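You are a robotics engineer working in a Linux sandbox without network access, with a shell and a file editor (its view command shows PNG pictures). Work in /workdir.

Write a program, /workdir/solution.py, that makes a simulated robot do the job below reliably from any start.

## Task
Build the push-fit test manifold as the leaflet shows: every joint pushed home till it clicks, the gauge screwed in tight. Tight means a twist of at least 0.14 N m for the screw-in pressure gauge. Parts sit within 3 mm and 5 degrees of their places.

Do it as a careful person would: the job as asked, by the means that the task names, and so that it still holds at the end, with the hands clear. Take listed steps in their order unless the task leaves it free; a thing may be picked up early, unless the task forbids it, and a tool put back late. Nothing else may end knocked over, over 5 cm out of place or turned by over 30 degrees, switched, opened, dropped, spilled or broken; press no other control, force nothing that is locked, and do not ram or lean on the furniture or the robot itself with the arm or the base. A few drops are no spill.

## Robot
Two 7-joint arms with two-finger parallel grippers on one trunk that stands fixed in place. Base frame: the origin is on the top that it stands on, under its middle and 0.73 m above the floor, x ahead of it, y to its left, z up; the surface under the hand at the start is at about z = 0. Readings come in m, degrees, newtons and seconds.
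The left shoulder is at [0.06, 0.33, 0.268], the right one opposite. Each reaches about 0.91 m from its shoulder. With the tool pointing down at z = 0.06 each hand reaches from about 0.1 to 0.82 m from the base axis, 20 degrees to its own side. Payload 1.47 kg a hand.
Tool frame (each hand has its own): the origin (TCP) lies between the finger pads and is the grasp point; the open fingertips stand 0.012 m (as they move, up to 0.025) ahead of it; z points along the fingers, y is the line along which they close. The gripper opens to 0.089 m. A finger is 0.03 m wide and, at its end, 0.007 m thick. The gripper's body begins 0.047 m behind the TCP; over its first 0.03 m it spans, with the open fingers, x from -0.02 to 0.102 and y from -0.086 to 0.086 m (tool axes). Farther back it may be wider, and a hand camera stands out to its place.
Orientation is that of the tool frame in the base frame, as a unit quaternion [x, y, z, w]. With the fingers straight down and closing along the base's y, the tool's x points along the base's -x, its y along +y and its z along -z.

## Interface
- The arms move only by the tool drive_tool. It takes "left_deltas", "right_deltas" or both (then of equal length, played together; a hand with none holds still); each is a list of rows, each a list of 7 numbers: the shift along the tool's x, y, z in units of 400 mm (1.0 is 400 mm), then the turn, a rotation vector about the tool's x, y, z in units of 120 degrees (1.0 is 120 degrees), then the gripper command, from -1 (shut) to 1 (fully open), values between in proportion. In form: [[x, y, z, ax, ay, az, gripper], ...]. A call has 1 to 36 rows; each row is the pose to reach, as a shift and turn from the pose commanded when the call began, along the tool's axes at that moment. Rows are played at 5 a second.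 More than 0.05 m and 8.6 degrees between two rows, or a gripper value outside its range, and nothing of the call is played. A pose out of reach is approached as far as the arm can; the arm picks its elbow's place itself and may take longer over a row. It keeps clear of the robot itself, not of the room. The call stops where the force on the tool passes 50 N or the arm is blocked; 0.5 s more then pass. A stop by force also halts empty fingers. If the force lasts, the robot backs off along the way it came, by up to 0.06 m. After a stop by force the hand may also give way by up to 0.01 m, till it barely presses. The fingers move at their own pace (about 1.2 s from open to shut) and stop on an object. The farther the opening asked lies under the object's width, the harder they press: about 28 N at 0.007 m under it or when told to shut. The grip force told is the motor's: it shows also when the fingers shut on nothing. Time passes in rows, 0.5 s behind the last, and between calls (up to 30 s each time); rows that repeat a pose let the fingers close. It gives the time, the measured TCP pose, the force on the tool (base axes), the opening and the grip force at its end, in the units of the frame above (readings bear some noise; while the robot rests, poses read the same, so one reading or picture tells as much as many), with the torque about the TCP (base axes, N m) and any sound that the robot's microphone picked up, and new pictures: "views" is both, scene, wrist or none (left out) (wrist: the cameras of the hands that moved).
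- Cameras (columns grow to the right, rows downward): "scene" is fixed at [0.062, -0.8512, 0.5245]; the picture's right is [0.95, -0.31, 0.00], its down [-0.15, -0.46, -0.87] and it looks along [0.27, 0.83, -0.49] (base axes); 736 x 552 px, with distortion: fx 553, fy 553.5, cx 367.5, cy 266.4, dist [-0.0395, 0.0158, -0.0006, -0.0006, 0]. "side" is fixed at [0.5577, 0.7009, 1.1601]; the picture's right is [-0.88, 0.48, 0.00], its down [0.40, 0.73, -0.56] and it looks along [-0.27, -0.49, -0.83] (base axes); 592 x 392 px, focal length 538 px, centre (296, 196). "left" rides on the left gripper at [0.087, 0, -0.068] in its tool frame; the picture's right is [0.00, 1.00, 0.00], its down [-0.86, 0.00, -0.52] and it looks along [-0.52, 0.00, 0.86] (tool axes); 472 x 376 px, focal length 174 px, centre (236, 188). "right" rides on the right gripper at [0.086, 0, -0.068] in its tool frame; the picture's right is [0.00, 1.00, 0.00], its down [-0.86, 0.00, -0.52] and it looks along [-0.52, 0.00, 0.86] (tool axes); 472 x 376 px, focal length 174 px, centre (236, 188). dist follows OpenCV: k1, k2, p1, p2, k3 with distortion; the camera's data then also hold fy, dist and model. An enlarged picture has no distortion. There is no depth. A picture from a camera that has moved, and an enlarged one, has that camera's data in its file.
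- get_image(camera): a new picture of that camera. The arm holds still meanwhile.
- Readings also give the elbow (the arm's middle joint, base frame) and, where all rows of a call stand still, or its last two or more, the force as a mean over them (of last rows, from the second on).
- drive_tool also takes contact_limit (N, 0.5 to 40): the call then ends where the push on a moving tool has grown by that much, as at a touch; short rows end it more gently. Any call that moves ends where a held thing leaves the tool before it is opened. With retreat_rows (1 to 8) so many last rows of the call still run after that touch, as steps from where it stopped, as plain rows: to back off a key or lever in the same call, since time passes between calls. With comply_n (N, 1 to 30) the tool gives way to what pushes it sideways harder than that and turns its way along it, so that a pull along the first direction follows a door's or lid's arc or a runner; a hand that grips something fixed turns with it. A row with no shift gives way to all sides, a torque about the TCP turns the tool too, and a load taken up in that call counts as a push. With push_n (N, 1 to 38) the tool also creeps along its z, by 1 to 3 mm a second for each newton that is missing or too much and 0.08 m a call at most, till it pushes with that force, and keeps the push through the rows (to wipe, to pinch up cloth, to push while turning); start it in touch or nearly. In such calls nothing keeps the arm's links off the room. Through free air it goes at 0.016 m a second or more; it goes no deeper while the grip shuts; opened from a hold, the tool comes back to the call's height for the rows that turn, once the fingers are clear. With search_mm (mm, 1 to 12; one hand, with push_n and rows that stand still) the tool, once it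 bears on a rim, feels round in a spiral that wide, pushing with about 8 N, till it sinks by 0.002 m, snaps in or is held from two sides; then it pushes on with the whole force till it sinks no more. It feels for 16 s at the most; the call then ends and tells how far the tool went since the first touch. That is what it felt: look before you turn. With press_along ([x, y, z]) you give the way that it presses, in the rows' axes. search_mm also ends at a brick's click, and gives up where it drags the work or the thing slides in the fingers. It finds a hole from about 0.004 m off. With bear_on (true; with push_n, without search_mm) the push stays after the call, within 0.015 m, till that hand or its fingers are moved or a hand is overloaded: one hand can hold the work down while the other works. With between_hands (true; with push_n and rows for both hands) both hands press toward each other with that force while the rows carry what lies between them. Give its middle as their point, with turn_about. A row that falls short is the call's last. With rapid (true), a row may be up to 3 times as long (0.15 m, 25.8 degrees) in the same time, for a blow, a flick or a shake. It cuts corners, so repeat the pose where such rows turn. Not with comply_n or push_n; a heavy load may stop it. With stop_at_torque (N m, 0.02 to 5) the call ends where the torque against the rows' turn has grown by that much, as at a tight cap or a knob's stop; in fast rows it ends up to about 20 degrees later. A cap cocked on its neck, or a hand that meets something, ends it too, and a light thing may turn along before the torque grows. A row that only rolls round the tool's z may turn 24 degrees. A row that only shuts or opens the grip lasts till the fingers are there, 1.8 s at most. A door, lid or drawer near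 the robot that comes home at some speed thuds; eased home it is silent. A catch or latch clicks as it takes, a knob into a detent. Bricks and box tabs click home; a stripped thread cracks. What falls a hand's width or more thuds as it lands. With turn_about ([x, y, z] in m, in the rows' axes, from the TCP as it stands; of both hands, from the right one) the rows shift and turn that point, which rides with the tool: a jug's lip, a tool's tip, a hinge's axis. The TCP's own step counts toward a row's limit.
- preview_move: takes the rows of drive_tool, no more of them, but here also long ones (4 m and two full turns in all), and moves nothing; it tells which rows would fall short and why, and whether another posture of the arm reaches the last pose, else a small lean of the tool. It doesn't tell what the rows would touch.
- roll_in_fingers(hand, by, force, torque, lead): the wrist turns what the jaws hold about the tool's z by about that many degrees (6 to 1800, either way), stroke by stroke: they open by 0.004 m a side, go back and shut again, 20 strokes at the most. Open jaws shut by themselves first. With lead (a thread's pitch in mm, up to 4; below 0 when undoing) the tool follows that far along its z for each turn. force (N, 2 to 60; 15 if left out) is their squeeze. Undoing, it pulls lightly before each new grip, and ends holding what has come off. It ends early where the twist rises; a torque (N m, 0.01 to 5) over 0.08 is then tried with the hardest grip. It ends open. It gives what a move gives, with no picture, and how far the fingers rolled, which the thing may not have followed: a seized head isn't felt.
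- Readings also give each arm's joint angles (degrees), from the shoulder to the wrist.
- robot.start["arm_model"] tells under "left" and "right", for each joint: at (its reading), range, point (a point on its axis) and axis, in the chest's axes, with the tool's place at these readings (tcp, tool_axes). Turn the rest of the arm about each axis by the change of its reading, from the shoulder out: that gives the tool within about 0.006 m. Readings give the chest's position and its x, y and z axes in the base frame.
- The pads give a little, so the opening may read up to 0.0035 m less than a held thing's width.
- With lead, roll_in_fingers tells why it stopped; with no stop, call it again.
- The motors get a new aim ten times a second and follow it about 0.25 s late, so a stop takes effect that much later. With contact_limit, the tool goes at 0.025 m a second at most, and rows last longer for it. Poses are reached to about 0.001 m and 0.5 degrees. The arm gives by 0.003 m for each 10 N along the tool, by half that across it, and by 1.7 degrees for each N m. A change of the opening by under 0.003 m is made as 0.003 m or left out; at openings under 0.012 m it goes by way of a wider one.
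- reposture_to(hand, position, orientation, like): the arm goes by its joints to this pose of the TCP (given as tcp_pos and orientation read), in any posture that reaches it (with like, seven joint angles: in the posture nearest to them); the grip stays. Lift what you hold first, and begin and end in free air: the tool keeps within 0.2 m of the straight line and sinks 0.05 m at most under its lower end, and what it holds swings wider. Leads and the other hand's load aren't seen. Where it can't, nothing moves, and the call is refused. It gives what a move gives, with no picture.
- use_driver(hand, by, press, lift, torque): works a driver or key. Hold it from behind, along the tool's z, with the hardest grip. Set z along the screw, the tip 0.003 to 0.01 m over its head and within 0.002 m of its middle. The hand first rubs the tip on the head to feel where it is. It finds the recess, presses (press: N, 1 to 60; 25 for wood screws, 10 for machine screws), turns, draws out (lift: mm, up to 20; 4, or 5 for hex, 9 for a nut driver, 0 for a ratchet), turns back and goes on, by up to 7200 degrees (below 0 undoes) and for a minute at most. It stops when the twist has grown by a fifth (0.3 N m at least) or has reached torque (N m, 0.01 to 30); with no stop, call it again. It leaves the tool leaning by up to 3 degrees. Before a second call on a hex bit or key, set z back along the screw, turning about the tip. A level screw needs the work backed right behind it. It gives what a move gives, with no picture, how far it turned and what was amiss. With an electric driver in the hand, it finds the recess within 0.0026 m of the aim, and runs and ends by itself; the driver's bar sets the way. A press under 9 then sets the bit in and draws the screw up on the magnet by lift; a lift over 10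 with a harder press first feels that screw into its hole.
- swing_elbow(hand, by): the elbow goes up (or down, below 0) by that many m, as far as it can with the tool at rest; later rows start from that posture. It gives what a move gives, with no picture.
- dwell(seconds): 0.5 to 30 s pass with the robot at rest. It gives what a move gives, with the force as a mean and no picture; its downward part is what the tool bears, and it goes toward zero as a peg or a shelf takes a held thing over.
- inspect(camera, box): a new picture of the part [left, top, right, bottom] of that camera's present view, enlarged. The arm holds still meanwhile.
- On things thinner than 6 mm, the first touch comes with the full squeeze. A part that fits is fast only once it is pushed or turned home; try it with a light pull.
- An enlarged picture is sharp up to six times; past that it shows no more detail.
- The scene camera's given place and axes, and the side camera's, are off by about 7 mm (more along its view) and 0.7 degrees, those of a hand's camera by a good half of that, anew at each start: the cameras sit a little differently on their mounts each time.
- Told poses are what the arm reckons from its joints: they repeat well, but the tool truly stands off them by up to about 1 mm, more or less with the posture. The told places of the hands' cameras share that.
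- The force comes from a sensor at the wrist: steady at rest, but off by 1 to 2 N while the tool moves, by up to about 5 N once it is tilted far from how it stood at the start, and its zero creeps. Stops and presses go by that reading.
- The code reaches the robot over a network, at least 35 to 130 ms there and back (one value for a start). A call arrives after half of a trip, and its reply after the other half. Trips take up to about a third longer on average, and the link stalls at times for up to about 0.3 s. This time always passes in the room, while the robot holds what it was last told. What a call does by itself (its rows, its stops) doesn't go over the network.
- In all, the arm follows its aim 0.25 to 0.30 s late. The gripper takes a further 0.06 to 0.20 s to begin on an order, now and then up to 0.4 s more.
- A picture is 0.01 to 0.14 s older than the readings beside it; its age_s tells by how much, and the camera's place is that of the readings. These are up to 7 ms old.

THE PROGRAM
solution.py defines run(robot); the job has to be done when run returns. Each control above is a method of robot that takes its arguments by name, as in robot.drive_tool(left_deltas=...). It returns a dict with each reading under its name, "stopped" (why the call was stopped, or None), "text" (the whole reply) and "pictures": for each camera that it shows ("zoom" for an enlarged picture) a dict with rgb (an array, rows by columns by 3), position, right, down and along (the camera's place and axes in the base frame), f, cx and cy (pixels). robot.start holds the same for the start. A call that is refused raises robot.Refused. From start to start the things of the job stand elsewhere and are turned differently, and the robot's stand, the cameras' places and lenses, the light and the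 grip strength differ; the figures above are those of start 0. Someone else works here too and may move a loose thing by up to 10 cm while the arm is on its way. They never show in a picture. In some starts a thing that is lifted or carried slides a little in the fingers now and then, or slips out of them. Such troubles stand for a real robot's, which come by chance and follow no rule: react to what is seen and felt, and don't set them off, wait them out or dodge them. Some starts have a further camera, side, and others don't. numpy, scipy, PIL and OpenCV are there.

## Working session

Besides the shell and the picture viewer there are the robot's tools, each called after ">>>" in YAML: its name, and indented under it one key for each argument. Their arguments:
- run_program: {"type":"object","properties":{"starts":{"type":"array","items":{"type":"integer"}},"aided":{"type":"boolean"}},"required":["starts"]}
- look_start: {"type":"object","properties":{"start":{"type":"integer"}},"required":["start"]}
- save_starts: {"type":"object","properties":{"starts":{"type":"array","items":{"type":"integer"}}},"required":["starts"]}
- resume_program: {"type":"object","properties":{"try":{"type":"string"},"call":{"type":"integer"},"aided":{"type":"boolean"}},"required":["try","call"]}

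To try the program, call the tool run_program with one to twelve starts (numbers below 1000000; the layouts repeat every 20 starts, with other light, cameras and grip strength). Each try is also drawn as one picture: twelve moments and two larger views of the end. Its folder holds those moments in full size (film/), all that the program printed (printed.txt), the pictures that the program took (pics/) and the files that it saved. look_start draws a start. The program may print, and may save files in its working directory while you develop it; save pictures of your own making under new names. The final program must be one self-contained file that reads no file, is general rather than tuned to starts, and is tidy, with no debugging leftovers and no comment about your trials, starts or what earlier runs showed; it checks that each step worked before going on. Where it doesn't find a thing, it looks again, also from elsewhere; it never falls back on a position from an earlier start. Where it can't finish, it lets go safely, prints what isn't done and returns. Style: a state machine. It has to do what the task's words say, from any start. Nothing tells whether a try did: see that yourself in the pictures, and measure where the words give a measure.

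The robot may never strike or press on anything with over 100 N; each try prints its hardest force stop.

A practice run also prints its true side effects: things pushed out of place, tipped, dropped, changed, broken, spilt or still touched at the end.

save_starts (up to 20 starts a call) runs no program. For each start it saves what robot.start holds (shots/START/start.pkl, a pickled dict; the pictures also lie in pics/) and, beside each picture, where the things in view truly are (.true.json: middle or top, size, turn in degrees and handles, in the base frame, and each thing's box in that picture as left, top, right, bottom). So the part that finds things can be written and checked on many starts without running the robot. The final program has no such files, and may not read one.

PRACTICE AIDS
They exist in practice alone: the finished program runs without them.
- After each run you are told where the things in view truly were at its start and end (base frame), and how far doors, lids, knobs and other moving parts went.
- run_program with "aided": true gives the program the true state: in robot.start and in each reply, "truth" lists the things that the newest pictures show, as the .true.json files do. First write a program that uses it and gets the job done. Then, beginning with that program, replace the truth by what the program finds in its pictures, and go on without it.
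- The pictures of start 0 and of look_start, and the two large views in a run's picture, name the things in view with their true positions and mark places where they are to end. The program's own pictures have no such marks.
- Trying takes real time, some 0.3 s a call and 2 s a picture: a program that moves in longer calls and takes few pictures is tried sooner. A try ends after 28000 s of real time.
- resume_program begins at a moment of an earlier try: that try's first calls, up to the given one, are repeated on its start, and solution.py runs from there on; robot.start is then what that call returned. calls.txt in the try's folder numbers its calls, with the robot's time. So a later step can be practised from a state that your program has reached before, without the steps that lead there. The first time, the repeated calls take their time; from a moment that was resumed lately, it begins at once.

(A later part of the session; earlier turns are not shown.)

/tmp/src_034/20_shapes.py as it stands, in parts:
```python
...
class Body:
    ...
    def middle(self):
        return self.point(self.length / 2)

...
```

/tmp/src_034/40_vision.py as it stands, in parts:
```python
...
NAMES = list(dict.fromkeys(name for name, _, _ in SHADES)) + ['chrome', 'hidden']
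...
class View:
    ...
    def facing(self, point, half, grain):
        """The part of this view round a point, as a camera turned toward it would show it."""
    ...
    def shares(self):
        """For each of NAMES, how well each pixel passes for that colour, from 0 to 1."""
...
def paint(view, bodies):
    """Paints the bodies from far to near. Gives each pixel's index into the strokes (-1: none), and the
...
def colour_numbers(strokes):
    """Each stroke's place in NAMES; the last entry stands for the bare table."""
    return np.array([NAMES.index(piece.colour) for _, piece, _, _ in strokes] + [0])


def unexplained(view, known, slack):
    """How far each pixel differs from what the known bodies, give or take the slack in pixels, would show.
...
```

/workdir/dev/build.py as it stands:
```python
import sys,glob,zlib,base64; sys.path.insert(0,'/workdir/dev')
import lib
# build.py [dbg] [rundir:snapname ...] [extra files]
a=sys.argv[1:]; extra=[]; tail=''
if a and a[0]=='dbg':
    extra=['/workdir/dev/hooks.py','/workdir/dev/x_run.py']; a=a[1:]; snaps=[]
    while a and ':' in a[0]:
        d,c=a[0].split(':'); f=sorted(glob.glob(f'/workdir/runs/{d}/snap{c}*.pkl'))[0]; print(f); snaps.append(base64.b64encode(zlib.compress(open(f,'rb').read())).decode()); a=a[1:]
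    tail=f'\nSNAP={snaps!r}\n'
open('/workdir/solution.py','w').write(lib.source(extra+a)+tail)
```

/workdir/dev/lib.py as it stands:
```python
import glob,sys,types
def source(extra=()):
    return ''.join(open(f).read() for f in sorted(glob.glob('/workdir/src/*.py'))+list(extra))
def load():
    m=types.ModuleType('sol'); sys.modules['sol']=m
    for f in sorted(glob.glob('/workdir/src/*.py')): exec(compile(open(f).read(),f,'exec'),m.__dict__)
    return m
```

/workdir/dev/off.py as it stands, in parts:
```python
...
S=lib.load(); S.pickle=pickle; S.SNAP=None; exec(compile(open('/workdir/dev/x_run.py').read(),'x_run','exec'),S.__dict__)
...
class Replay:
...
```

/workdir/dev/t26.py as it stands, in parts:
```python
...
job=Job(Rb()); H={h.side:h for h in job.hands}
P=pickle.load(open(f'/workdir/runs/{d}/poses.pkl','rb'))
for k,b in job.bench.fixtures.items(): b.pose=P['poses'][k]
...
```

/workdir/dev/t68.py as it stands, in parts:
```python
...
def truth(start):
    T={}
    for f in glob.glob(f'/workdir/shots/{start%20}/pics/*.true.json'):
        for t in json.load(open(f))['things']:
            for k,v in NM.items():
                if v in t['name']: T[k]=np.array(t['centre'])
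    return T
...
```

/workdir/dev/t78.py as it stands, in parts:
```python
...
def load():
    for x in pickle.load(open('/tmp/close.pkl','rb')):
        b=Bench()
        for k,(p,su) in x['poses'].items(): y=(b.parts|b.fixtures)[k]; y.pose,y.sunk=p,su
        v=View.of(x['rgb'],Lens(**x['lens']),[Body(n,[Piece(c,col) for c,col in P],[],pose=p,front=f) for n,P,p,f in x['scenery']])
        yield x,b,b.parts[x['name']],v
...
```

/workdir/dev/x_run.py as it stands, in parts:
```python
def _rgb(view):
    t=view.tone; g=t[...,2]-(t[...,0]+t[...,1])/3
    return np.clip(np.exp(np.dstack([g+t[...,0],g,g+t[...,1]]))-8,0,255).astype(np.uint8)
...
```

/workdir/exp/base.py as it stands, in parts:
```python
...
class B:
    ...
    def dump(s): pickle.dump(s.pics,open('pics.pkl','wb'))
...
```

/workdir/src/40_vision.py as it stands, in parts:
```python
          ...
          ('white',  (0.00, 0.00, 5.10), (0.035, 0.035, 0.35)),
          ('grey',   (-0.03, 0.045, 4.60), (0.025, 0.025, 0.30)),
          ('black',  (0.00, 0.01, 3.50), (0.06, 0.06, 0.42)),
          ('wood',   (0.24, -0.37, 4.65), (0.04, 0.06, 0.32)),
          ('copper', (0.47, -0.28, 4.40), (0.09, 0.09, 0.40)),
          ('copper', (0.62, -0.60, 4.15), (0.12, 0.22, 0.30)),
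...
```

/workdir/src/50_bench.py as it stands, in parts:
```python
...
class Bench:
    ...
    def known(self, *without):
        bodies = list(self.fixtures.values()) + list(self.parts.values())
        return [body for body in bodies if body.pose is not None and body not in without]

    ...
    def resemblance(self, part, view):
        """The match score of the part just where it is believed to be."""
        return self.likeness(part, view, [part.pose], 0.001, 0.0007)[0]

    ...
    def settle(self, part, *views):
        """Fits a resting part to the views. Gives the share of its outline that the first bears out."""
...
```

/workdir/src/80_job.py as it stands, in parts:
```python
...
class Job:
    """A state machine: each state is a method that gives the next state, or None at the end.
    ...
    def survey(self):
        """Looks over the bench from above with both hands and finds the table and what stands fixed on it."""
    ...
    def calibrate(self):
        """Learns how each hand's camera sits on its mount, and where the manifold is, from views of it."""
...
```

View /workdir/view/a.png

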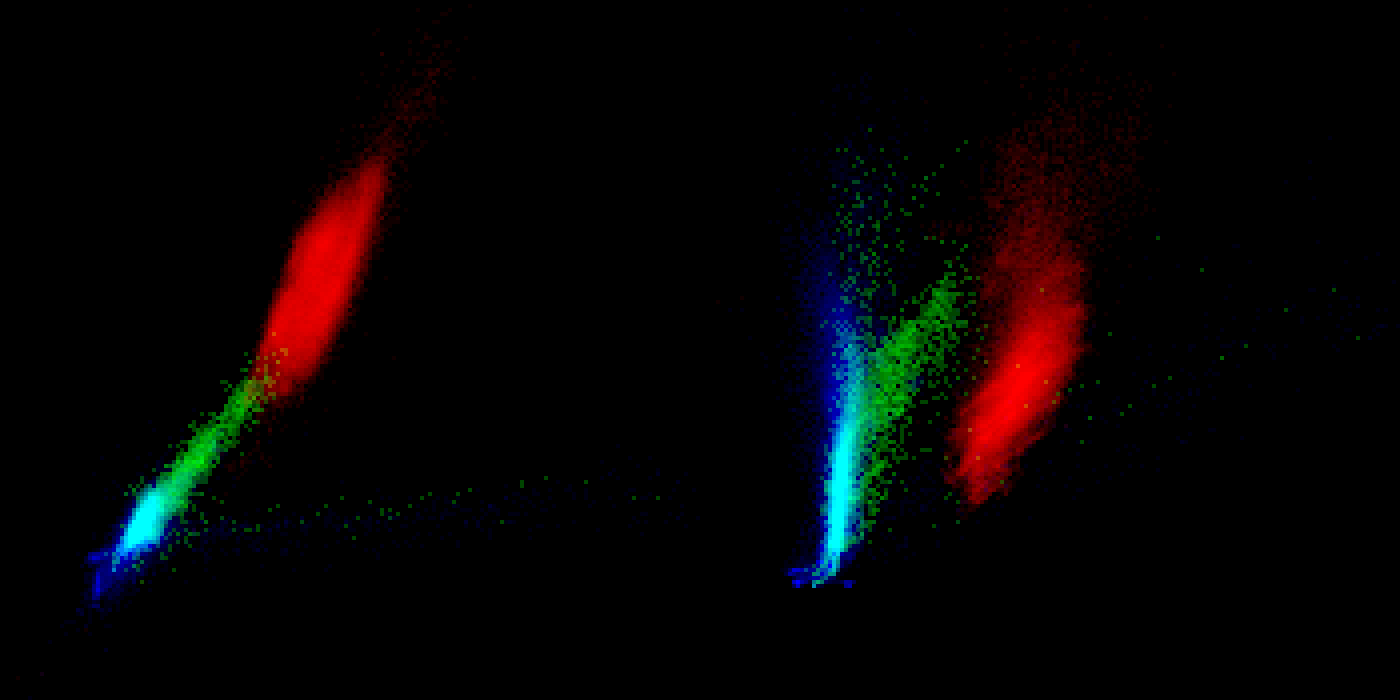

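```bash
cd /workdir/dev; cat > t79.py <<'EOF'
from t78 import *
old=S.SHADES
new=old+(('wood',(0.17,-0.255,4.92),(0.025,0.03,0.18)),('white',(0.06,-0.12,4.58),(0.03,0.035,0.18)))
rows=[]
for i,(x,b,p,v) in enumerate(load()):
    if i%2!=int(sys.argv[1]): continue
    pose=p.pose; r=[]
    for sh in(old,new):
        S.SHADES=sh; v._shares=None; p.pose=pose; sup=b.settle(p,v); r+=[sup,b.resemblance(p,v)]; r.append(p.middle())
    rows.append((x['d'],x['s'],p.name,x['floor'],r[0],r[1],r[3],r[4],np.linalg.norm(r[2]-r[5])*1000))
pickle.dump(rows,open(f'/tmp/rows{sys.argv[1]}.pkl','wb'))
EOF
(python t79.py 0 &) ; python t79.py 1; sleep 15; python - <<'EOF'
import pickle,numpy as np
R=pickle.load(open('/tmp/rows0.pkl','rb'))+pickle.load(open('/tmp/rows1.pkl','rb'))
for n in sorted({r[2] for r in R}):
  for w in (0,1):
    A=np.array([r[4:] for r in R if r[2]==n and (r[3]>0)==w])
    if len(A): print(n,w,len(A),'old sup %.2f res %.2f min %.2f | new sup %.2f res %.2f min %.2f | worst change %.2f, moved %.2f'%(*A[:,:2].mean(0),A[:,:2].sum(1).min(),*A[:,2:4].mean(0),A[:,2:4].sum(1).min(),(A[:,2:4].sum(1)-A[:,:2].sum(1)).min(),A[:,4].max()))
for r in sorted(R,key=lambda r:r[6]+r[7])[:14]: print(r[:4],np.round(r[4:],2))
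EOF
```

```text
blue pipe 1 28 old sup 0.75 res 0.29 min 0.59 | new sup 0.76 res 0.34 min 0.58 | worst change -0.01, moved 0.05
gauge 0 48 old sup 0.68 res 0.43 min 0.68 | new sup 0.67 res 0.44 min 0.68 | worst change -0.02, moved 0.33
gauge 1 6 old sup 0.68 res 0.36 min 0.52 | new sup 0.67 res 0.43 min 0.51 | worst change -0.03, moved 0.10
gauge fitting 0 32 old sup 0.80 res 0.50 min 1.00 | new sup 0.80 res 0.52 min 1.01 | worst change -0.00, moved 0.01
gauge fitting 1 3 old sup 0.81 res 0.51 min 1.30 | new sup 0.85 res 0.64 min 1.48 | worst change 0.12, moved 0.01
green pipe 1 28 old sup 0.76 res 0.33 min 0.51 | new sup 0.78 res 0.38 min 0.51 | worst change -0.00, moved 0.01
red pipe 0 2 old sup 0.80 res 0.66 min 1.46 | new sup 0.80 res 0.64 min 1.44 | worst change -0.02, moved 0.06
red pipe 1 28 old sup 0.74 res 0.32 min 0.59 | new sup 0.75 res 0.37 min 0.61 | worst change -0.01, moved 0.01
relief valve 0 25 old sup 0.74 res 0.52 min 1.00 | new sup 0.74 res 0.52 min 0.99 | worst change -0.02, moved 0.06
relief valve 1 5 old sup 0.68 res 0.28 min 0.67 | new sup 0.71 res 0.31 min 0.92 | worst change 0.00, moved 0.66
shut-off valve 0 37 old sup 0.76 res 0.57 min 1.07 | new sup 0.76 res 0.58 min 1.02 | worst change -0.04, moved 0.65
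shut-off valve 1 6 old sup 0.69 res 0.42 min 0.97 | new sup 0.71 res 0.47 min 0.91 | worst change -0.05, moved 1.88
stop end 0 25 old sup 0.81 res 0.46 min 0.55 | new sup 0.81 res 0.47 min 0.55 | worst change -0.00, moved 0.02
stop end 1 5 old sup 0.69 res -0.08 min 0.32 | new sup 0.79 res 0.55 min 1.28 | worst change 0.27, moved 1.97
yellow pipe 0 41 old sup 0.80 res 0.56 min 1.19 | new sup 0.80 res 0.55 min 1.20 | worst change -0.01, moved 0.01
('028_start133', 181, 'green pipe', np.float64(0.022)) [ 0.66 -0.15  0.66 -0.15  0.  ]
('034_start182', 312, 'gauge', np.float64(0.005000000000000001)) [ 0.56 -0.04  0.56 -0.05  0.02]
('034_start194', 416, 'stop end', 0.0) [ 0.68 -0.13  0.68 -0.13  0.  ]
('028_start120', 164, 'green pipe', np.float64(0.022)) [ 0.71 -0.16  0.72 -0.15  0.01]
('032_start168', 140, 'blue pipe', np.float64(0.022)) [ 0.75 -0.16  0.75 -0.16  0.01]
('028_start132', 169, 'red pipe', np.float64(0.022)) [ 0.78 -0.2   0.79 -0.18  0.  ]
('034_start192', 168, 'blue pipe', np.float64(0.022)) [ 0.77 -0.13  0.77 -0.13  0.01]
('034_start192', 204, 'green pipe', np.float64(0.022)) [ 0.77 -0.13  0.78 -0.14  0.01]
('028_start132', 247, 'green pipe', np.float64(0.022)) [ 0.77 -0.14  0.77 -0.13  0.01]
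('028_start132', 205, 'blue pipe', np.float64(0.022)) [ 0.76 -0.11  0.76 -0.11  0.  ]
('031_start123', 507, 'stop end', 0.0) [ 0.72 -0.07  0.71 -0.04  0.02]
('034_start196', 415, 'gauge', 0.0) [0.61 0.07 0.59 0.09 0.03]
('031_start149', 56, 'gauge', 0.0) [0.63 0.08 0.61 0.08 0.04]
('028_start139', 150, 'green pipe', np.float64(0.022)) [ 0.73 -0.02  0.73 -0.02  0.  ]
```

```bash
cd /workdir; python - <<'EOF'
import sys; sys.path.insert(0,'dev'); from ed import *
sub('40',"""          ('grey',   (-0.03""","""          ('white',  (0.06, -0.12, 4.58), (0.03, 0.035, 0.18)),
          ('grey',   (-0.03""")
sub('40',"""          ('copper', (0.47,""","""          ('wood',   (0.17, -0.255, 4.92), (0.025, 0.03, 0.18)),
          ('copper', (0.47,""")
EOF
cd dev; cat > t80.py <<'EOF'
from t78 import *
want={('028_start133',181),('034_start194',416),('032_start168',140),('028_start132',169),('031_start123',507),('034_start196',415)}
ims=[]
for x,b,p,v in load():
    if (x['d'],x['s']) in want:
        w=v.facing(p.middle(),.05,.0004); sh=w.shares(); stg,_=unexplained(w,b.known(p),5); c,st=paint(w,[p]); col=colour_numbers(st)[c]
        own=np.take_along_axis(sh,col[None],0)[0]*(c>=0)
        ims+=[S._rgb(w),np.uint8(255*np.dstack([own,own,(c>=0)*1.]).clip(0,1)),np.uint8(255*np.dstack([stg]*3))]
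        m=cv2.erode(np.uint8((c>=0)&(own<.5)),np.ones((3,3)))>0
        for n in np.unique(col[m]): print(x['d'],NAMES[n],(col[m]==n).sum(),'of',((col==n)&(c>=0)).sum(),w.tone[m&(col==n)].mean(0).round(2),w.tone[m&(col==n)].std(0).round(2))
cv2.imwrite('/workdir/view/a.png',np.vstack([np.hstack(ims[i:i+6]) for i in range(0,len(ims),6)])[:,:,::-1])
EOF
python t80.py
```

```text
028_start132 bore 227 of 2134 [ 0.53 -0.6   3.73] [0.04 0.11 0.16]
028_start133 copper 43 of 1674 [ 0.21 -0.45  4.28] [0.05 0.1  0.18]
028_start133 green 120 of 268 [ 0.09 -0.54  4.14] [0.07 0.05 0.12]
028_start133 bore 685 of 1531 [ 0.79 -0.74  3.41] [0.1  0.13 0.17]
031_start123 white 144 of 4876 [-0.04  0.    4.08] [0.02 0.02 0.1 ]
032_start168 blue 18 of 244 [0.14 0.08 4.25] [0.05 0.07 0.1 ]
032_start168 bore 692 of 1296 [ 0.71 -0.7   3.37] [0.06 0.09 0.13]
034_start194 white 168 of 4935 [-0.06  0.02  4.04] [0.02 0.03 0.15]
034_start196 white 44 of 10636 [ 0.52 -0.02  4.47] [0.05 0.01 0.07]
034_start196 black 48 of 1236 [-0.13  0.15  3.65] [0.03 0.02 0.12]
034_start196 chrome 128 of 3399 [-0.18  0.17  3.79] [0.13 0.08 0.13]
```

View /workdir/view/a.png

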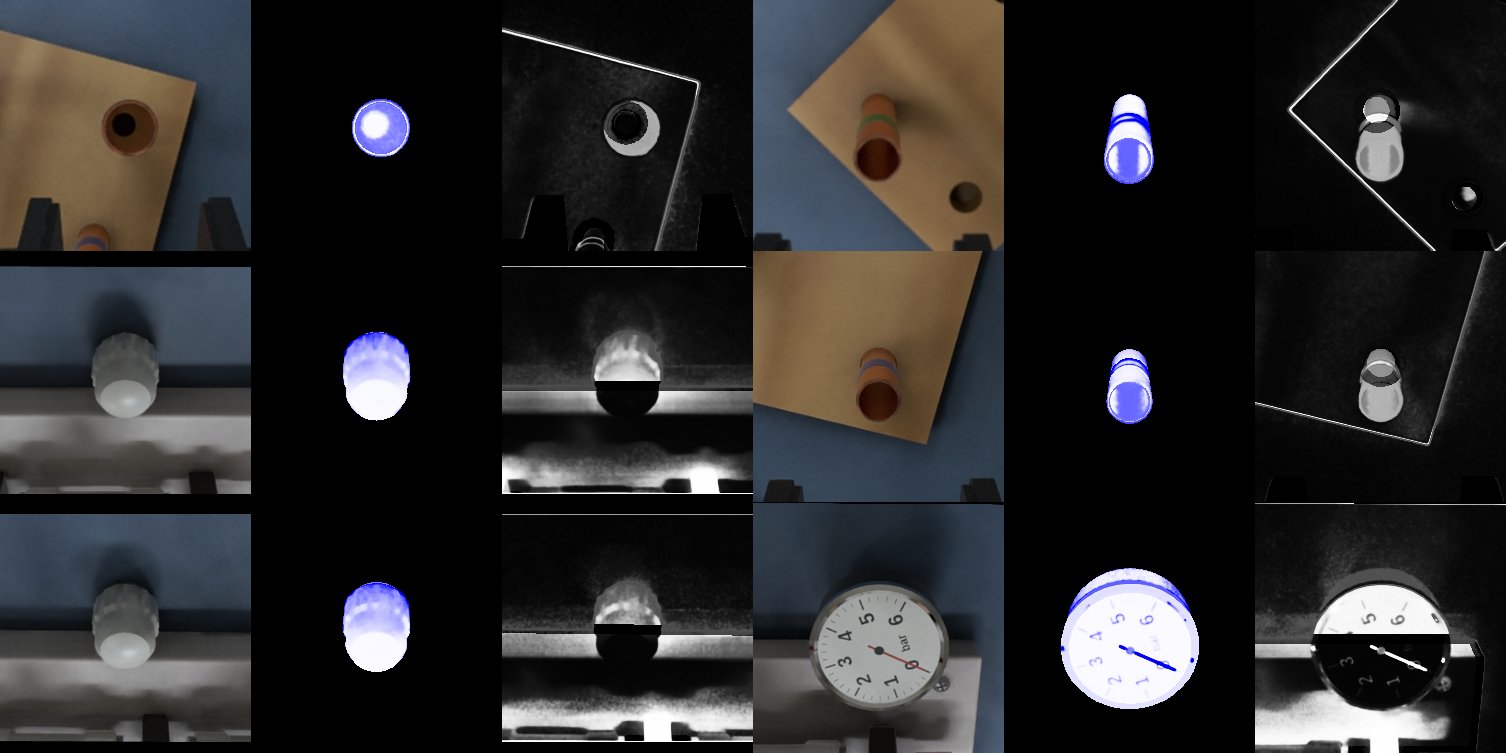

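```bash
cd /workdir/dev; cat > t81.py <<'EOF'
from t68 import *
for d in sys.argv[1:]:
    st=int(d.split('start')[1]); T=truth(st); rep=Replay(d,0); job=Job(rep); t=time.time()
    try: job.survey(); job.calibrate()
    except (Done,Setback) as e: print(d,'ERR',repr(e)); continue
    b=job.bench; ref=pickle.load(open(f'/workdir/runs/{d}/poses.pkl','rb'))['poses']
    print(d,[round(1000*np.linalg.norm((x.pose-ref[k])[:3,3]),1) for k,x in b.fixtures.items()],{k[:9]:None if p.pose is None else int(1000*np.linalg.norm((p.middle()-T.get(k,0))[:2])) for k,p in b.parts.items()},list(b.last_seen),'%.0fs'%(time.time()-t),flush=True)
EOF
(timeout 570 python t81.py 034_start196 034_start180 034_start182 034_start186 034_start192 034_start194 034_start197 034_start198 031_start155 026_start95 031_start149 > /tmp/a.txt 2>&1 &); timeout 570 python t81.py 032_start161 032_start164 032_start165 032_start168 032_start170 032_start171 032_start175 028_start133 028_start139 031_start123 031_start147 > /tmp/b.txt 2>&1; sleep 10; cat /tmp/a.txt /tmp/b.txt | sed 's/np.float64//g'
```

```text
034_start196 [(0.0), (0.0), (0.0), (0.0)] {'red pipe': None, 'blue pipe': 1, 'green pip': None, 'yellow pi': 0, 'gauge fit': 1, 'gauge': 0, 'relief va': 0, 'shut-off ': 4, 'stop end': 1} [] 32s
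034_start180 [(0.0), (0.0), (0.0), (0.0)] {'red pipe': 0, 'blue pipe': None, 'green pip': None, 'yellow pi': 0, 'gauge fit': 1, 'gauge': 0, 'relief va': 1, 'shut-off ': 4, 'stop end': 0} [] 30s
034_start182 [(0.0), (0.0), (0.0), (9.4)] {'red pipe': 2, 'blue pipe': None, 'green pip': None, 'yellow pi': 1, 'gauge fit': 1, 'gauge': 2, 'relief va': 2, 'shut-off ': 6, 'stop end': 2} [] 33s
034_start186 [(0.0), (0.0), (0.0), (0.0)] {'red pipe': None, 'blue pipe': 1, 'green pip': None, 'yellow pi': 0, 'gauge fit': 1, 'gauge': 0, 'relief va': 0, 'shut-off ': 4, 'stop end': 0} [] 30s
034_start192 [(0.0), (0.0), (0.0), (0.1)] {'red pipe': 1, 'blue pipe': None, 'green pip': 0, 'yellow pi': 1, 'gauge fit': 1, 'gauge': 1, 'relief va': 2, 'shut-off ': 4, 'stop end': 1} [] 31s
034_start194 [(0.0), (0.0), (0.0), (0.0)] {'red pipe': 1, 'blue pipe': 1, 'green pip': None, 'yellow pi': 1, 'gauge fit': 3, 'gauge': 1, 'relief va': 1, 'shut-off ': 4, 'stop end': 0} [] 44s
034_start197 [(0.0), (0.0), (0.0), (0.1)] {'red pipe': 0, 'blue pipe': 1, 'green pip': 1, 'yellow pi': 1, 'gauge fit': 1, 'gauge': 1, 'relief va': 0, 'shut-off ': 4, 'stop end': 1} [] 41s
034_start198 [(0.0), (0.0), (0.0), (0.0)] {'red pipe': 3, 'blue pipe': None, 'green pip': None, 'yellow pi': 2, 'gauge fit': 1, 'gauge': 1, 'relief va': 1, 'shut-off ': 2, 'stop end': 1} [] 40s
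Traceback (most recent call last):
  File "/workdir/dev/t81.py", line 6, in <module>
    b=job.bench; ref=pickle.load(open(f'/workdir/runs/{d}/poses.pkl','rb'))['poses']
                                 ~~~~^^^^^^^^^^^^^^^^^^^^^^^^^^^^^^^^^^^^^
FileNotFoundError: [Errno 2] No such file or directory: '/workdir/runs/031_start155/poses.pkl'
032_start161 [(0.0), (0.1), (0.0), (0.0)] {'red pipe': 1, 'blue pipe': None, 'green pip': None, 'yellow pi': 1, 'gauge fit': 0, 'gauge': 0, 'relief va': 0, 'shut-off ': 3, 'stop end': 0} [] 31s
032_start164 [(0.0), (0.0), (0.0), (0.0)] {'red pipe': None, 'blue pipe': 2, 'green pip': None, 'yellow pi': 1, 'gauge fit': 0, 'gauge': 0, 'relief va': 0, 'shut-off ': 4, 'stop end': 0} [] 27s
032_start165 [(0.0), (0.0), (0.0), (0.0)] {'red pipe': 1, 'blue pipe': 2, 'green pip': None, 'yellow pi': 1, 'gauge fit': 0, 'gauge': 0, 'relief va': 0, 'shut-off ': 5, 'stop end': 0} [] 26s
032_start168 [(0.0), (0.0), (0.0), (0.0)] {'red pipe': 1, 'blue pipe': None, 'green pip': None, 'yellow pi': 1, 'gauge fit': 1, 'gauge': 2, 'relief va': 1, 'shut-off ': 4, 'stop end': 1} [] 33s
032_start170 [(0.0), (0.0), (0.0), (0.0)] {'red pipe': 1, 'blue pipe': 1, 'green pip': 1, 'yellow pi': 1, 'gauge fit': 1, 'gauge': 0, 'relief va': 0, 'shut-off ': 2, 'stop end': 0} [] 30s
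032_start171 [(0.0), (0.0), (0.0), (0.0)] {'red pipe': None, 'blue pipe': 1, 'green pip': None, 'yellow pi': 1, 'gauge fit': 0, 'gauge': 0, 'relief va': 1, 'shut-off ': 5, 'stop end': 0} [] 34s
032_start175 [(0.0), (0.3), (0.2), (0.1)] {'red pipe': 2, 'blue pipe': 2, 'green pip': 2, 'yellow pi': 2, 'gauge fit': 1, 'gauge': 3, 'relief va': 1, 'shut-off ': 5, 'stop end': 1} [] 42s
028_start133 [(0.0), (0.0), (0.1), (0.0)] {'red pipe': 1, 'blue pipe': 1, 'green pip': None, 'yellow pi': 1, 'gauge fit': 2, 'gauge': 1, 'relief va': 1, 'shut-off ': 2, 'stop end': 1} [] 42s
028_start139 [(0.0), (0.0), (0.0), (0.0)] {'red pipe': 1, 'blue pipe': 1, 'green pip': None, 'yellow pi': 1, 'gauge fit': 0, 'gauge': 1, 'relief va': 0, 'shut-off ': 5, 'stop end': 0} [] 43s
031_start123 [(0.0), (0.0), (0.0), (0.0)] {'red pipe': None, 'blue pipe': 1, 'green pip': None, 'yellow pi': 1, 'gauge fit': 3, 'gauge': 0, 'relief va': 1, 'shut-off ': 4, 'stop end': 0} [] 34s
031_start147 [(0.0), (0.0), (0.0), (0.0)] {'red pipe': None, 'blue pipe': None, 'green pip': None, 'yellow pi': 0, 'gauge fit': 2, 'gauge': 0, 'relief va': 1, 'shut-off ': 5, 'stop end': 1} [] 31s
```

```bash
cd /workdir; ls; wc -l src/*.py; ls runs | tail -5; python dev/build.py dbg; wc -l solution.py; df -h /workdir | tail -1
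```

```text
dev
exp
pics
runs
shots
solution.py
src
start0
tools
view
   109 src/10_geometry.py
   180 src/20_shapes.py
   249 src/30_arm.py
   367 src/40_vision.py
   316 src/50_bench.py
   287 src/60_hand.py
   427 src/70_planner.py
   557 src/80_job.py
  2492 total
034_start192
034_start194
034_start196
034_start197
034_start198
2612 solution.py
/dev/vda        252G  8.8G   73G  11% /
```

>>> run_program:
  starts: [216,213,219,202,203,207,209,212]

```text
start 216: the program ran to its end; ended at 860 s after 439 calls; force stops 0; side effects: none; picture: runs/035_start216/film.png
truly, at the start (base frame, m): red-taped copper pipe middle [0.295, 0.335, 0.07], turned -90.0 degrees; blue-taped copper pipe middle [0.295, 0.275, 0.043], turned -90.0 degrees; green-taped copper pipe middle [0.215, 0.335, 0.055], turned -90.0 degrees; push-fit gauge fitting middle [0.142, -0.159, 0.013], turned 134.0 degrees; screw-in pressure gauge middle [0.274, -0.141, 0.022], turned 19.0 degrees; push-fit relief valve middle [0.248, -0.284, 0.018], turned 22.0 degrees; push-fit shut-off valve middle [0.419, -0.244, 0.011], turned -142.0 degrees; yellow-taped copper pipe middle [0.233, 0.474, 0.008], turned 139.0 degrees; push-fit stop end middle [0.268, -0.358, 0.021], turned -180.0 degrees; leaflet middle [0.492, 0.06, 0.133], turned -92.0 degrees
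truly, at the end (base frame, m): red-taped copper pipe middle [0.215, 0.0, 0.117], turned -27.0 degrees; blue-taped copper pipe middle [0.215, 0.095, 0.09], turned -44.0 degrees; green-taped copper pipe middle [0.215, -0.095, 0.102], turned -17.0 degrees; push-fit gauge fitting middle [0.215, 0.0, 0.183], turned 45.0 degrees; screw-in pressure gauge middle [0.215, 0.0, 0.214], turned 55.0 degrees; push-fit relief valve middle [0.215, -0.095, 0.166], turned -31.0 degrees; push-fit shut-off valve middle [0.21, 0.095, 0.144], turned -90.0 degrees; yellow-taped copper pipe middle [0.216, 0.094, 0.191], turned 30.0 degrees; push-fit stop end middle [0.216, 0.094, 0.216], turned 120.0 degrees
The manifold is built.
clock 860.2 cpu 175

start 213: the program ran to its end; ended at 1169 s after 628 calls; force stops 0; side effects: none; picture: runs/035_start213/film.png
truly, at the start (base frame, m): red-taped copper pipe middle [0.395, 0.385, 0.07], turned -90.0 degrees; blue-taped copper pipe middle [0.395, 0.325, 0.043], turned -90.0 degrees; green-taped copper pipe middle [0.315, 0.385, 0.055], turned -90.0 degrees; push-fit gauge fitting middle [0.596, -0.255, 0.013], turned -17.0 degrees; screw-in pressure gauge middle [0.216, -0.304, 0.022], turned -48.0 degrees; push-fit relief valve middle [0.45, -0.017, 0.013], turned 23.0 degrees; push-fit shut-off valve middle [0.303, -0.156, 0.015], turned 83.0 degrees; yellow-taped copper pipe middle [0.397, 0.115, 0.008], turned 18.0 degrees; push-fit stop end middle [0.47, -0.109, 0.016], turned 148.0 degrees; leaflet middle [0.628, 0.005, 0.133], turned -90.0 degrees
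truly, at the end (base frame, m): red-taped copper pipe middle [0.315, 0.05, 0.117], turned -104.0 degrees; blue-taped copper pipe middle [0.315, 0.145, 0.09], turned -90.0 degrees; green-taped copper pipe middle [0.315, -0.045, 0.102], turned -48.0 degrees; push-fit gauge fitting middle [0.315, 0.05, 0.183], turned -60.0 degrees; screw-in pressure gauge middle [0.315, 0.05, 0.214], turned 147.0 degrees; push-fit relief valve middle [0.315, -0.045, 0.166], turned 16.0 degrees; push-fit shut-off valve middle [0.31, 0.145, 0.144], turned -89.0 degrees; yellow-taped copper pipe middle [0.315, 0.144, 0.191], turned -165.0 degrees; push-fit stop end middle [0.315, 0.144, 0.216], turned 175.0 degrees
grip: the gauge has moved
approach: the gauge is no longer where it was
grip: the lift was stopped
The manifold is built.
clock 1169.3 cpu 248

start 219: the program ran to its end; ended at 868 s after 457 calls; force stops 0; side effects: none; picture: runs/035_start219/film.png
truly, at the start (base frame, m): red-taped copper pipe middle [0.395, 0.385, 0.07], turned -90.0 degrees; blue-taped copper pipe middle [0.395, 0.325, 0.043], turned -90.0 degrees; green-taped copper pipe middle [0.315, 0.385, 0.055], turned -90.0 degrees; push-fit gauge fitting middle [0.514, -0.206, 0.013], turned 100.0 degrees; screw-in pressure gauge middle [0.131, 0.04, 0.022], turned -74.0 degrees; push-fit relief valve middle [0.557, -0.127, 0.012], turned -67.0 degrees; push-fit shut-off valve middle [0.336, -0.181, 0.016], turned 163.0 degrees; yellow-taped copper pipe middle [0.377, 0.124, 0.008], turned -115.0 degrees; push-fit stop end middle [0.365, -0.257, 0.021], turned 0.0 degrees; leaflet middle [0.587, 0.168, 0.133], turned -83.0 degrees
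truly, at the end (base frame, m): red-taped copper pipe middle [0.315, 0.05, 0.117], turned -104.0 degrees; blue-taped copper pipe middle [0.315, 0.145, 0.09], turned -85.0 degrees; green-taped copper pipe middle [0.315, -0.045, 0.102], turned -45.0 degrees; push-fit gauge fitting middle [0.315, 0.05, 0.183], turned -45.0 degrees; screw-in pressure gauge middle [0.315, 0.05, 0.214], turned -69.0 degrees; push-fit relief valve middle [0.315, -0.045, 0.166], turned -22.0 degrees; push-fit shut-off valve middle [0.31, 0.145, 0.144], turned -90.0 degrees; yellow-taped copper pipe middle [0.316, 0.144, 0.191], turned 106.0 degrees; push-fit stop end middle [0.316, 0.144, 0.216], turned 81.0 degrees
grip: the gauge fitting has moved
approach: the gauge fitting is no longer where it was
The manifold is built.
clock 867.9 cpu 198

start 202: the program ran to its end; ended at 850 s after 448 calls; force stops 0; side effects: none; picture: runs/035_start202/film.png
truly, at the start (base frame, m): red-taped copper pipe middle [0.345, 0.335, 0.07], turned -90.0 degrees; blue-taped copper pipe middle [0.345, 0.275, 0.043], turned -90.0 degrees; green-taped copper pipe middle [0.265, 0.335, 0.055], turned -90.0 degrees; push-fit gauge fitting middle [0.353, -0.096, 0.013], turned 163.0 degrees; screw-in pressure gauge middle [0.369, -0.359, 0.027], turned 166.0 degrees; push-fit relief valve middle [0.425, -0.417, 0.012], turned 54.0 degrees; push-fit shut-off valve middle [0.376, 0.026, 0.011], turned -177.0 degrees; yellow-taped copper pipe middle [0.183, 0.168, 0.008], turned 142.0 degrees; push-fit stop end middle [0.174, -0.248, 0.016], turned -56.0 degrees; leaflet middle [0.57, 0.015, 0.133], turned -89.0 degrees
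truly, at the end (base frame, m): red-taped copper pipe middle [0.265, 0.0, 0.117], turned -34.0 degrees; blue-taped copper pipe middle [0.265, 0.095, 0.09], turned -136.0 degrees; green-taped copper pipe middle [0.265, -0.095, 0.102], turned -31.0 degrees; push-fit gauge fitting middle [0.265, 0.0, 0.183], turned 59.0 degrees; screw-in pressure gauge middle [0.265, 0.0, 0.214], turned -157.0 degrees; push-fit relief valve middle [0.265, -0.095, 0.166], turned -158.0 degrees; push-fit shut-off valve middle [0.261, 0.095, 0.144], turned -90.0 degrees; yellow-taped copper pipe middle [0.266, 0.094, 0.191], turned 59.0 degrees; push-fit stop end middle [0.267, 0.094, 0.217], turned -92.0 degrees
grip: the yellow pipe has moved
approach: the yellow pipe is no longer where it was
The manifold is built.
clock 849.8 cpu 175

start 203: the program ran to its end; ended at 932 s after 490 calls; force stops 0; side effects: none; picture: runs/035_start203/film.png
truly, at the start (base frame, m): red-taped copper pipe middle [0.295, 0.335, 0.07], turned -90.0 degrees; blue-taped copper pipe middle [0.295, 0.275, 0.043], turned -90.0 degrees; green-taped copper pipe middle [0.215, 0.335, 0.055], turned -90.0 degrees; push-fit gauge fitting middle [0.159, -0.278, 0.013], turned 168.0 degrees; screw-in pressure gauge middle [0.348, -0.11, 0.022], turned 70.0 degrees; push-fit relief valve middle [0.138, -0.065, 0.012], turned 152.0 degrees; push-fit shut-off valve middle [0.207, -0.378, 0.016], turned -113.0 degrees; yellow-taped copper pipe middle [0.209, 0.415, 0.008], turned -63.0 degrees; push-fit stop end middle [0.277, -0.108, 0.016], turned 163.0 degrees; leaflet middle [0.524, 0.0, 0.133], turned -90.0 degrees
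truly, at the end (base frame, m): red-taped copper pipe middle [0.215, 0.0, 0.117], turned -38.0 degrees; blue-taped copper pipe middle [0.215, 0.095, 0.09], turned -46.0 degrees; green-taped copper pipe middle [0.215, -0.095, 0.102], turned -17.0 degrees; push-fit gauge fitting middle [0.215, 0.0, 0.183], turned 105.0 degrees; screw-in pressure gauge middle [0.215, 0.0, 0.214], turned 34.0 degrees; push-fit relief valve middle [0.215, -0.095, 0.167], turned -67.0 degrees; push-fit shut-off valve middle [0.21, 0.095, 0.144], turned -89.0 degrees; yellow-taped copper pipe middle [0.216, 0.095, 0.191], turned 136.0 degrees; push-fit stop end middle [0.216, 0.095, 0.216], turned 160.0 degrees
grip: the yellow pipe has moved
approach: the yellow pipe is no longer where it was
The manifold is built.
clock 931.6 cpu 197

start 207: the program ran to its end; ended at 790 s after 408 calls; force stops 0; side effects: none; picture: runs/035_start207/film.png
truly, at the start (base frame, m): red-taped copper pipe middle [0.345, 0.285, 0.07], turned -90.0 degrees; blue-taped copper pipe middle [0.345, 0.225, 0.043], turned -90.0 degrees; green-taped copper pipe middle [0.265, 0.285, 0.055], turned -90.0 degrees; push-fit gauge fitting middle [0.411, -0.532, 0.013], turned -95.0 degrees; screw-in pressure gauge middle [0.467, -0.315, 0.022], turned 73.0 degrees; push-fit relief valve middle [0.377, -0.203, 0.012], turned -166.0 degrees; push-fit shut-off valve middle [0.213, -0.277, 0.015], turned 90.0 degrees; yellow-taped copper pipe middle [0.365, -0.079, 0.008], turned -32.0 degrees; push-fit stop end middle [0.188, -0.376, 0.016], turned -48.0 degrees; leaflet middle [0.578, -0.001, 0.133], turned -91.0 degrees
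truly, at the end (base frame, m): red-taped copper pipe middle [0.265, -0.05, 0.117], turned -14.0 degrees; blue-taped copper pipe middle [0.265, 0.045, 0.09], turned -44.0 degrees; green-taped copper pipe middle [0.265, -0.145, 0.102], turned -29.0 degrees; push-fit gauge fitting middle [0.265, -0.05, 0.183], turned -45.0 degrees; screw-in pressure gauge middle [0.265, -0.05, 0.214], turned 169.0 degrees; push-fit relief valve middle [0.265, -0.145, 0.166], turned 22.0 degrees; push-fit shut-off valve middle [0.26, 0.045, 0.144], turned -89.0 degrees; yellow-taped copper pipe middle [0.266, 0.045, 0.191], turned 35.0 degrees; push-fit stop end middle [0.266, 0.045, 0.216], turned -60.0 degrees
The manifold is built.
clock 790.1 cpu 142

start 209: the program ran to its end; ended at 828 s after 445 calls; force stops 0; side effects: none; picture: runs/035_start209/film.png
truly, at the start (base frame, m): red-taped copper pipe middle [0.395, 0.335, 0.07], turned -90.0 degrees; blue-taped copper pipe middle [0.395, 0.275, 0.043], turned -90.0 degrees; green-taped copper pipe middle [0.315, 0.335, 0.055], turned -90.0 degrees; push-fit gauge fitting middle [0.154, -0.234, 0.013], turned -41.0 degrees; screw-in pressure gauge middle [0.167, -0.343, 0.022], turned 169.0 degrees; push-fit relief valve middle [0.457, -0.266, 0.015], turned 12.0 degrees; push-fit shut-off valve middle [0.482, -0.198, 0.011], turned -40.0 degrees; yellow-taped copper pipe middle [0.435, 0.41, 0.008], turned 119.0 degrees; push-fit stop end middle [0.157, -0.064, 0.016], turned 12.0 degrees; leaflet middle [0.583, 0.094, 0.133], turned -85.0 degrees
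truly, at the end (base frame, m): red-taped copper pipe middle [0.315, 0.0, 0.117], turned -153.0 degrees; blue-taped copper pipe middle [0.315, 0.095, 0.09], turned -127.0 degrees; green-taped copper pipe middle [0.315, -0.095, 0.102], turned -39.0 degrees; push-fit gauge fitting middle [0.315, 0.0, 0.183], turned 45.0 degrees; screw-in pressure gauge middle [0.315, 0.0, 0.214], turned 147.0 degrees; push-fit relief valve middle [0.315, -0.095, 0.166], turned -14.0 degrees; push-fit shut-off valve middle [0.311, 0.095, 0.144], turned -90.0 degrees; yellow-taped copper pipe middle [0.316, 0.095, 0.191], turned -165.0 degrees; push-fit stop end middle [0.317, 0.094, 0.216], turned 20.0 degrees
grip: the yellow pipe has moved
approach: the yellow pipe is no longer where it was
The manifold is built.
clock 828.0 cpu 164

start 212: the program ran to its end; ended at 992 s after 514 calls; force stops 0; side effects: none; picture: runs/035_start212/film.png
truly, at the start (base frame, m): red-taped copper pipe middle [0.295, 0.435, 0.07], turned -90.0 degrees; blue-taped copper pipe middle [0.295, 0.375, 0.043], turned -90.0 degrees; green-taped copper pipe middle [0.215, 0.435, 0.055], turned -90.0 degrees; push-fit gauge fitting middle [0.156, -0.094, 0.013], turned -92.0 degrees; screw-in pressure gauge middle [0.036, -0.186, 0.022], turned -167.0 degrees; push-fit relief valve middle [0.331, -0.297, 0.018], turned 131.0 degrees; push-fit shut-off valve middle [0.214, -0.195, 0.019], turned 114.0 degrees; yellow-taped copper pipe middle [0.275, 0.166, 0.008], turned -13.0 degrees; push-fit stop end middle [0.192, -0.269, 0.021], turned 43.0 degrees; leaflet middle [0.524, 0.1, 0.133], turned -90.0 degrees
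truly, at the end (base frame, m): red-taped copper pipe middle [0.215, 0.1, 0.117], turned -45.0 degrees; blue-taped copper pipe middle [0.215, 0.195, 0.09], turned -4.0 degrees; green-taped copper pipe middle [0.215, 0.005, 0.102], turned -60.0 degrees; push-fit gauge fitting middle [0.215, 0.1, 0.183], turned 39.0 degrees; screw-in pressure gauge middle [0.215, 0.1, 0.214], turned -123.0 degrees; push-fit relief valve middle [0.215, 0.005, 0.166], turned -71.0 degrees; push-fit shut-off valve middle [0.21, 0.195, 0.144], turned -90.0 degrees; yellow-taped copper pipe middle [0.216, 0.195, 0.191], turned -125.0 degrees; push-fit stop end middle [0.216, 0.194, 0.217], turned -1.0 degrees
carry: the right arm was stopped on its way: stopped (right hand): the held thing left the tool; the commanded pose is now the measured one
The manifold is built.
clock 991.8 cpu 218
```

```bash
cd /workdir; grep -l "leant\|hardest press" runs/035*/log.txt; cat dev/lg.sh; grep -n "lift was stopped" -B14 -A12 runs/035_start213/log.txt | cut -c1-260
```

```text
#!/bin/bash
# usage: lg.sh rundir from [to]
sed -n "/$2/,/${3:-ZZZZ}/p" runs/$1/log.txt | sed 's/  */ /g; s/\[ /[/g; s/ \]/]/g' | cut -c1-${W:-230}
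653-   fit 99 gauge support 0.74 moved [-0.1  0.1  0.1] [ 0. -0.  0.] at [519.1 458.7  25.4] lean 90.4
654-   resemblance 0.23 approach
655-   fit 100 gauge support 0.20 moved [-2.9 -2.1 -2.9] [-7.8  0.4  4.3] at [516.9 502.8  21.8] lean 81.9
656-   resemblance -0.81 approach
657-== grip gauge call 398 pitch -60 [-12.   0.  39.] cost 4.29 left
658-399 drive l 5  t 685.2 [519.5 497.6  72.4] F [-0.5  0.8  0.6] T [-0.08 -0.05  0.03] w 0.0699 0.1   
659-   fit 101 gauge support 0.62 moved [ 0.   0.5 -0.3] [ 1.6 -0.   0. ] at [519.1 459.2  24.9] lean 88.7
660-   fit 101 gauge support 0.67 moved [ 0.   0.5 -0.3] [ 1.6 -0.   0. ] at [519.1 459.2  24.9] lean 88.7
661-   resemblance 0.22 grip
662-401 drive l 1  t 686.5 [519.4 498.5  65.8] F [-0.7  0.5  0.3] T [-0.06 -0.1   0.04] w 0.0703 0.1   
663-402 drive l 10 {'contact_limit': 6} t 689.2 [519.5 498.3  37.5] F [-0.9  0.8  0.8] T [-0.06 -0.11  0.06] w 0.0699 0.0   
664-403 drive l 1  t 691.2 [519.5 498.4  37.7] F [-0.8  0.8  0.9] T [-0.08 -0.11  0.05] w 0.0487 27.6   
665-404 drive l 6  t 693.0 [519.4 498.4  73.2] F [-0.3  0.7 -0.4] T [-0.09 -0.03  0.  ] w 0.0487 26.9   
666-405 drive l 4  t 694.5 [519.2 529.1 129.2] F [-0.3  0.4  0.2] T [-0.06 -0.03  0.01] w 0.0164 1.6  stopped in row 4 (left hand): the held thing left the tool; the commanded pose is now the measured one ['stopped in row 4 (left hand): the held thing left the
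667:!! setback the lift was stopped
668-== recover gauge call 405
669-406 drive l 1  t 696.1 [519.3 529.2 129.3] F [-0.3  0.4  0.3] T [-0.06 -0.03  0.01] w 0.05 0.0   
670-== search gauge call 406
671-407 repos l 0  t 698.4 [513.8 502.3 216.7] F [0.4 0.7 0.9] T [-0.12  0.07  0.01] w 0.05 0.1 [ -22    3    1  115    0   61 -141]  
672-408 drive l 1  t 699.2 [513.4 502.2 217.1] F [0.4 0.6 0.3] T [-0.1   0.06  0.  ] w 0.05 0.1   
673-411 repos l 0  t 704.1 [527.3 485.4 167.8] F [0.  0.9 0.7] T [-0.1  -0.02  0.04] w 0.05 0.1 [-16  23  -1  96  -3  81  -8]  
674-412 drive l 1  t 705.0 [527.2 485.4 167.9] F [-0.1  0.9  0.6] T [-0.09 -0.03  0.05] w 0.05 0.0   
675-   pin_down gauge [489. 480.  22.] True [494.5 474.4  19.5] [-0.54  0.48  0.69]
676-== approach gauge call 413
677-414 repos l 0  t 713.9 [451.  512.6 109.2] F [-0.2  0.1  0.7] T [-0.04  0.03  0.  ] w 0.05 0.1 [ -41    6   -3  139   65   53 -134]  
678-415 drive l 1  t 715.2 [451.2 512.4 109.2] F [-0.3  0.2  0.8] T [-0.04  0.03  0.  ] w 0.0699 0.2   
679-   fit 102 gauge support 0.67 moved [-0.1 -0.1  1.4] [-0.1 -1.1 -0.1] at [505.4 464.6   6. ] lean 47.3
```

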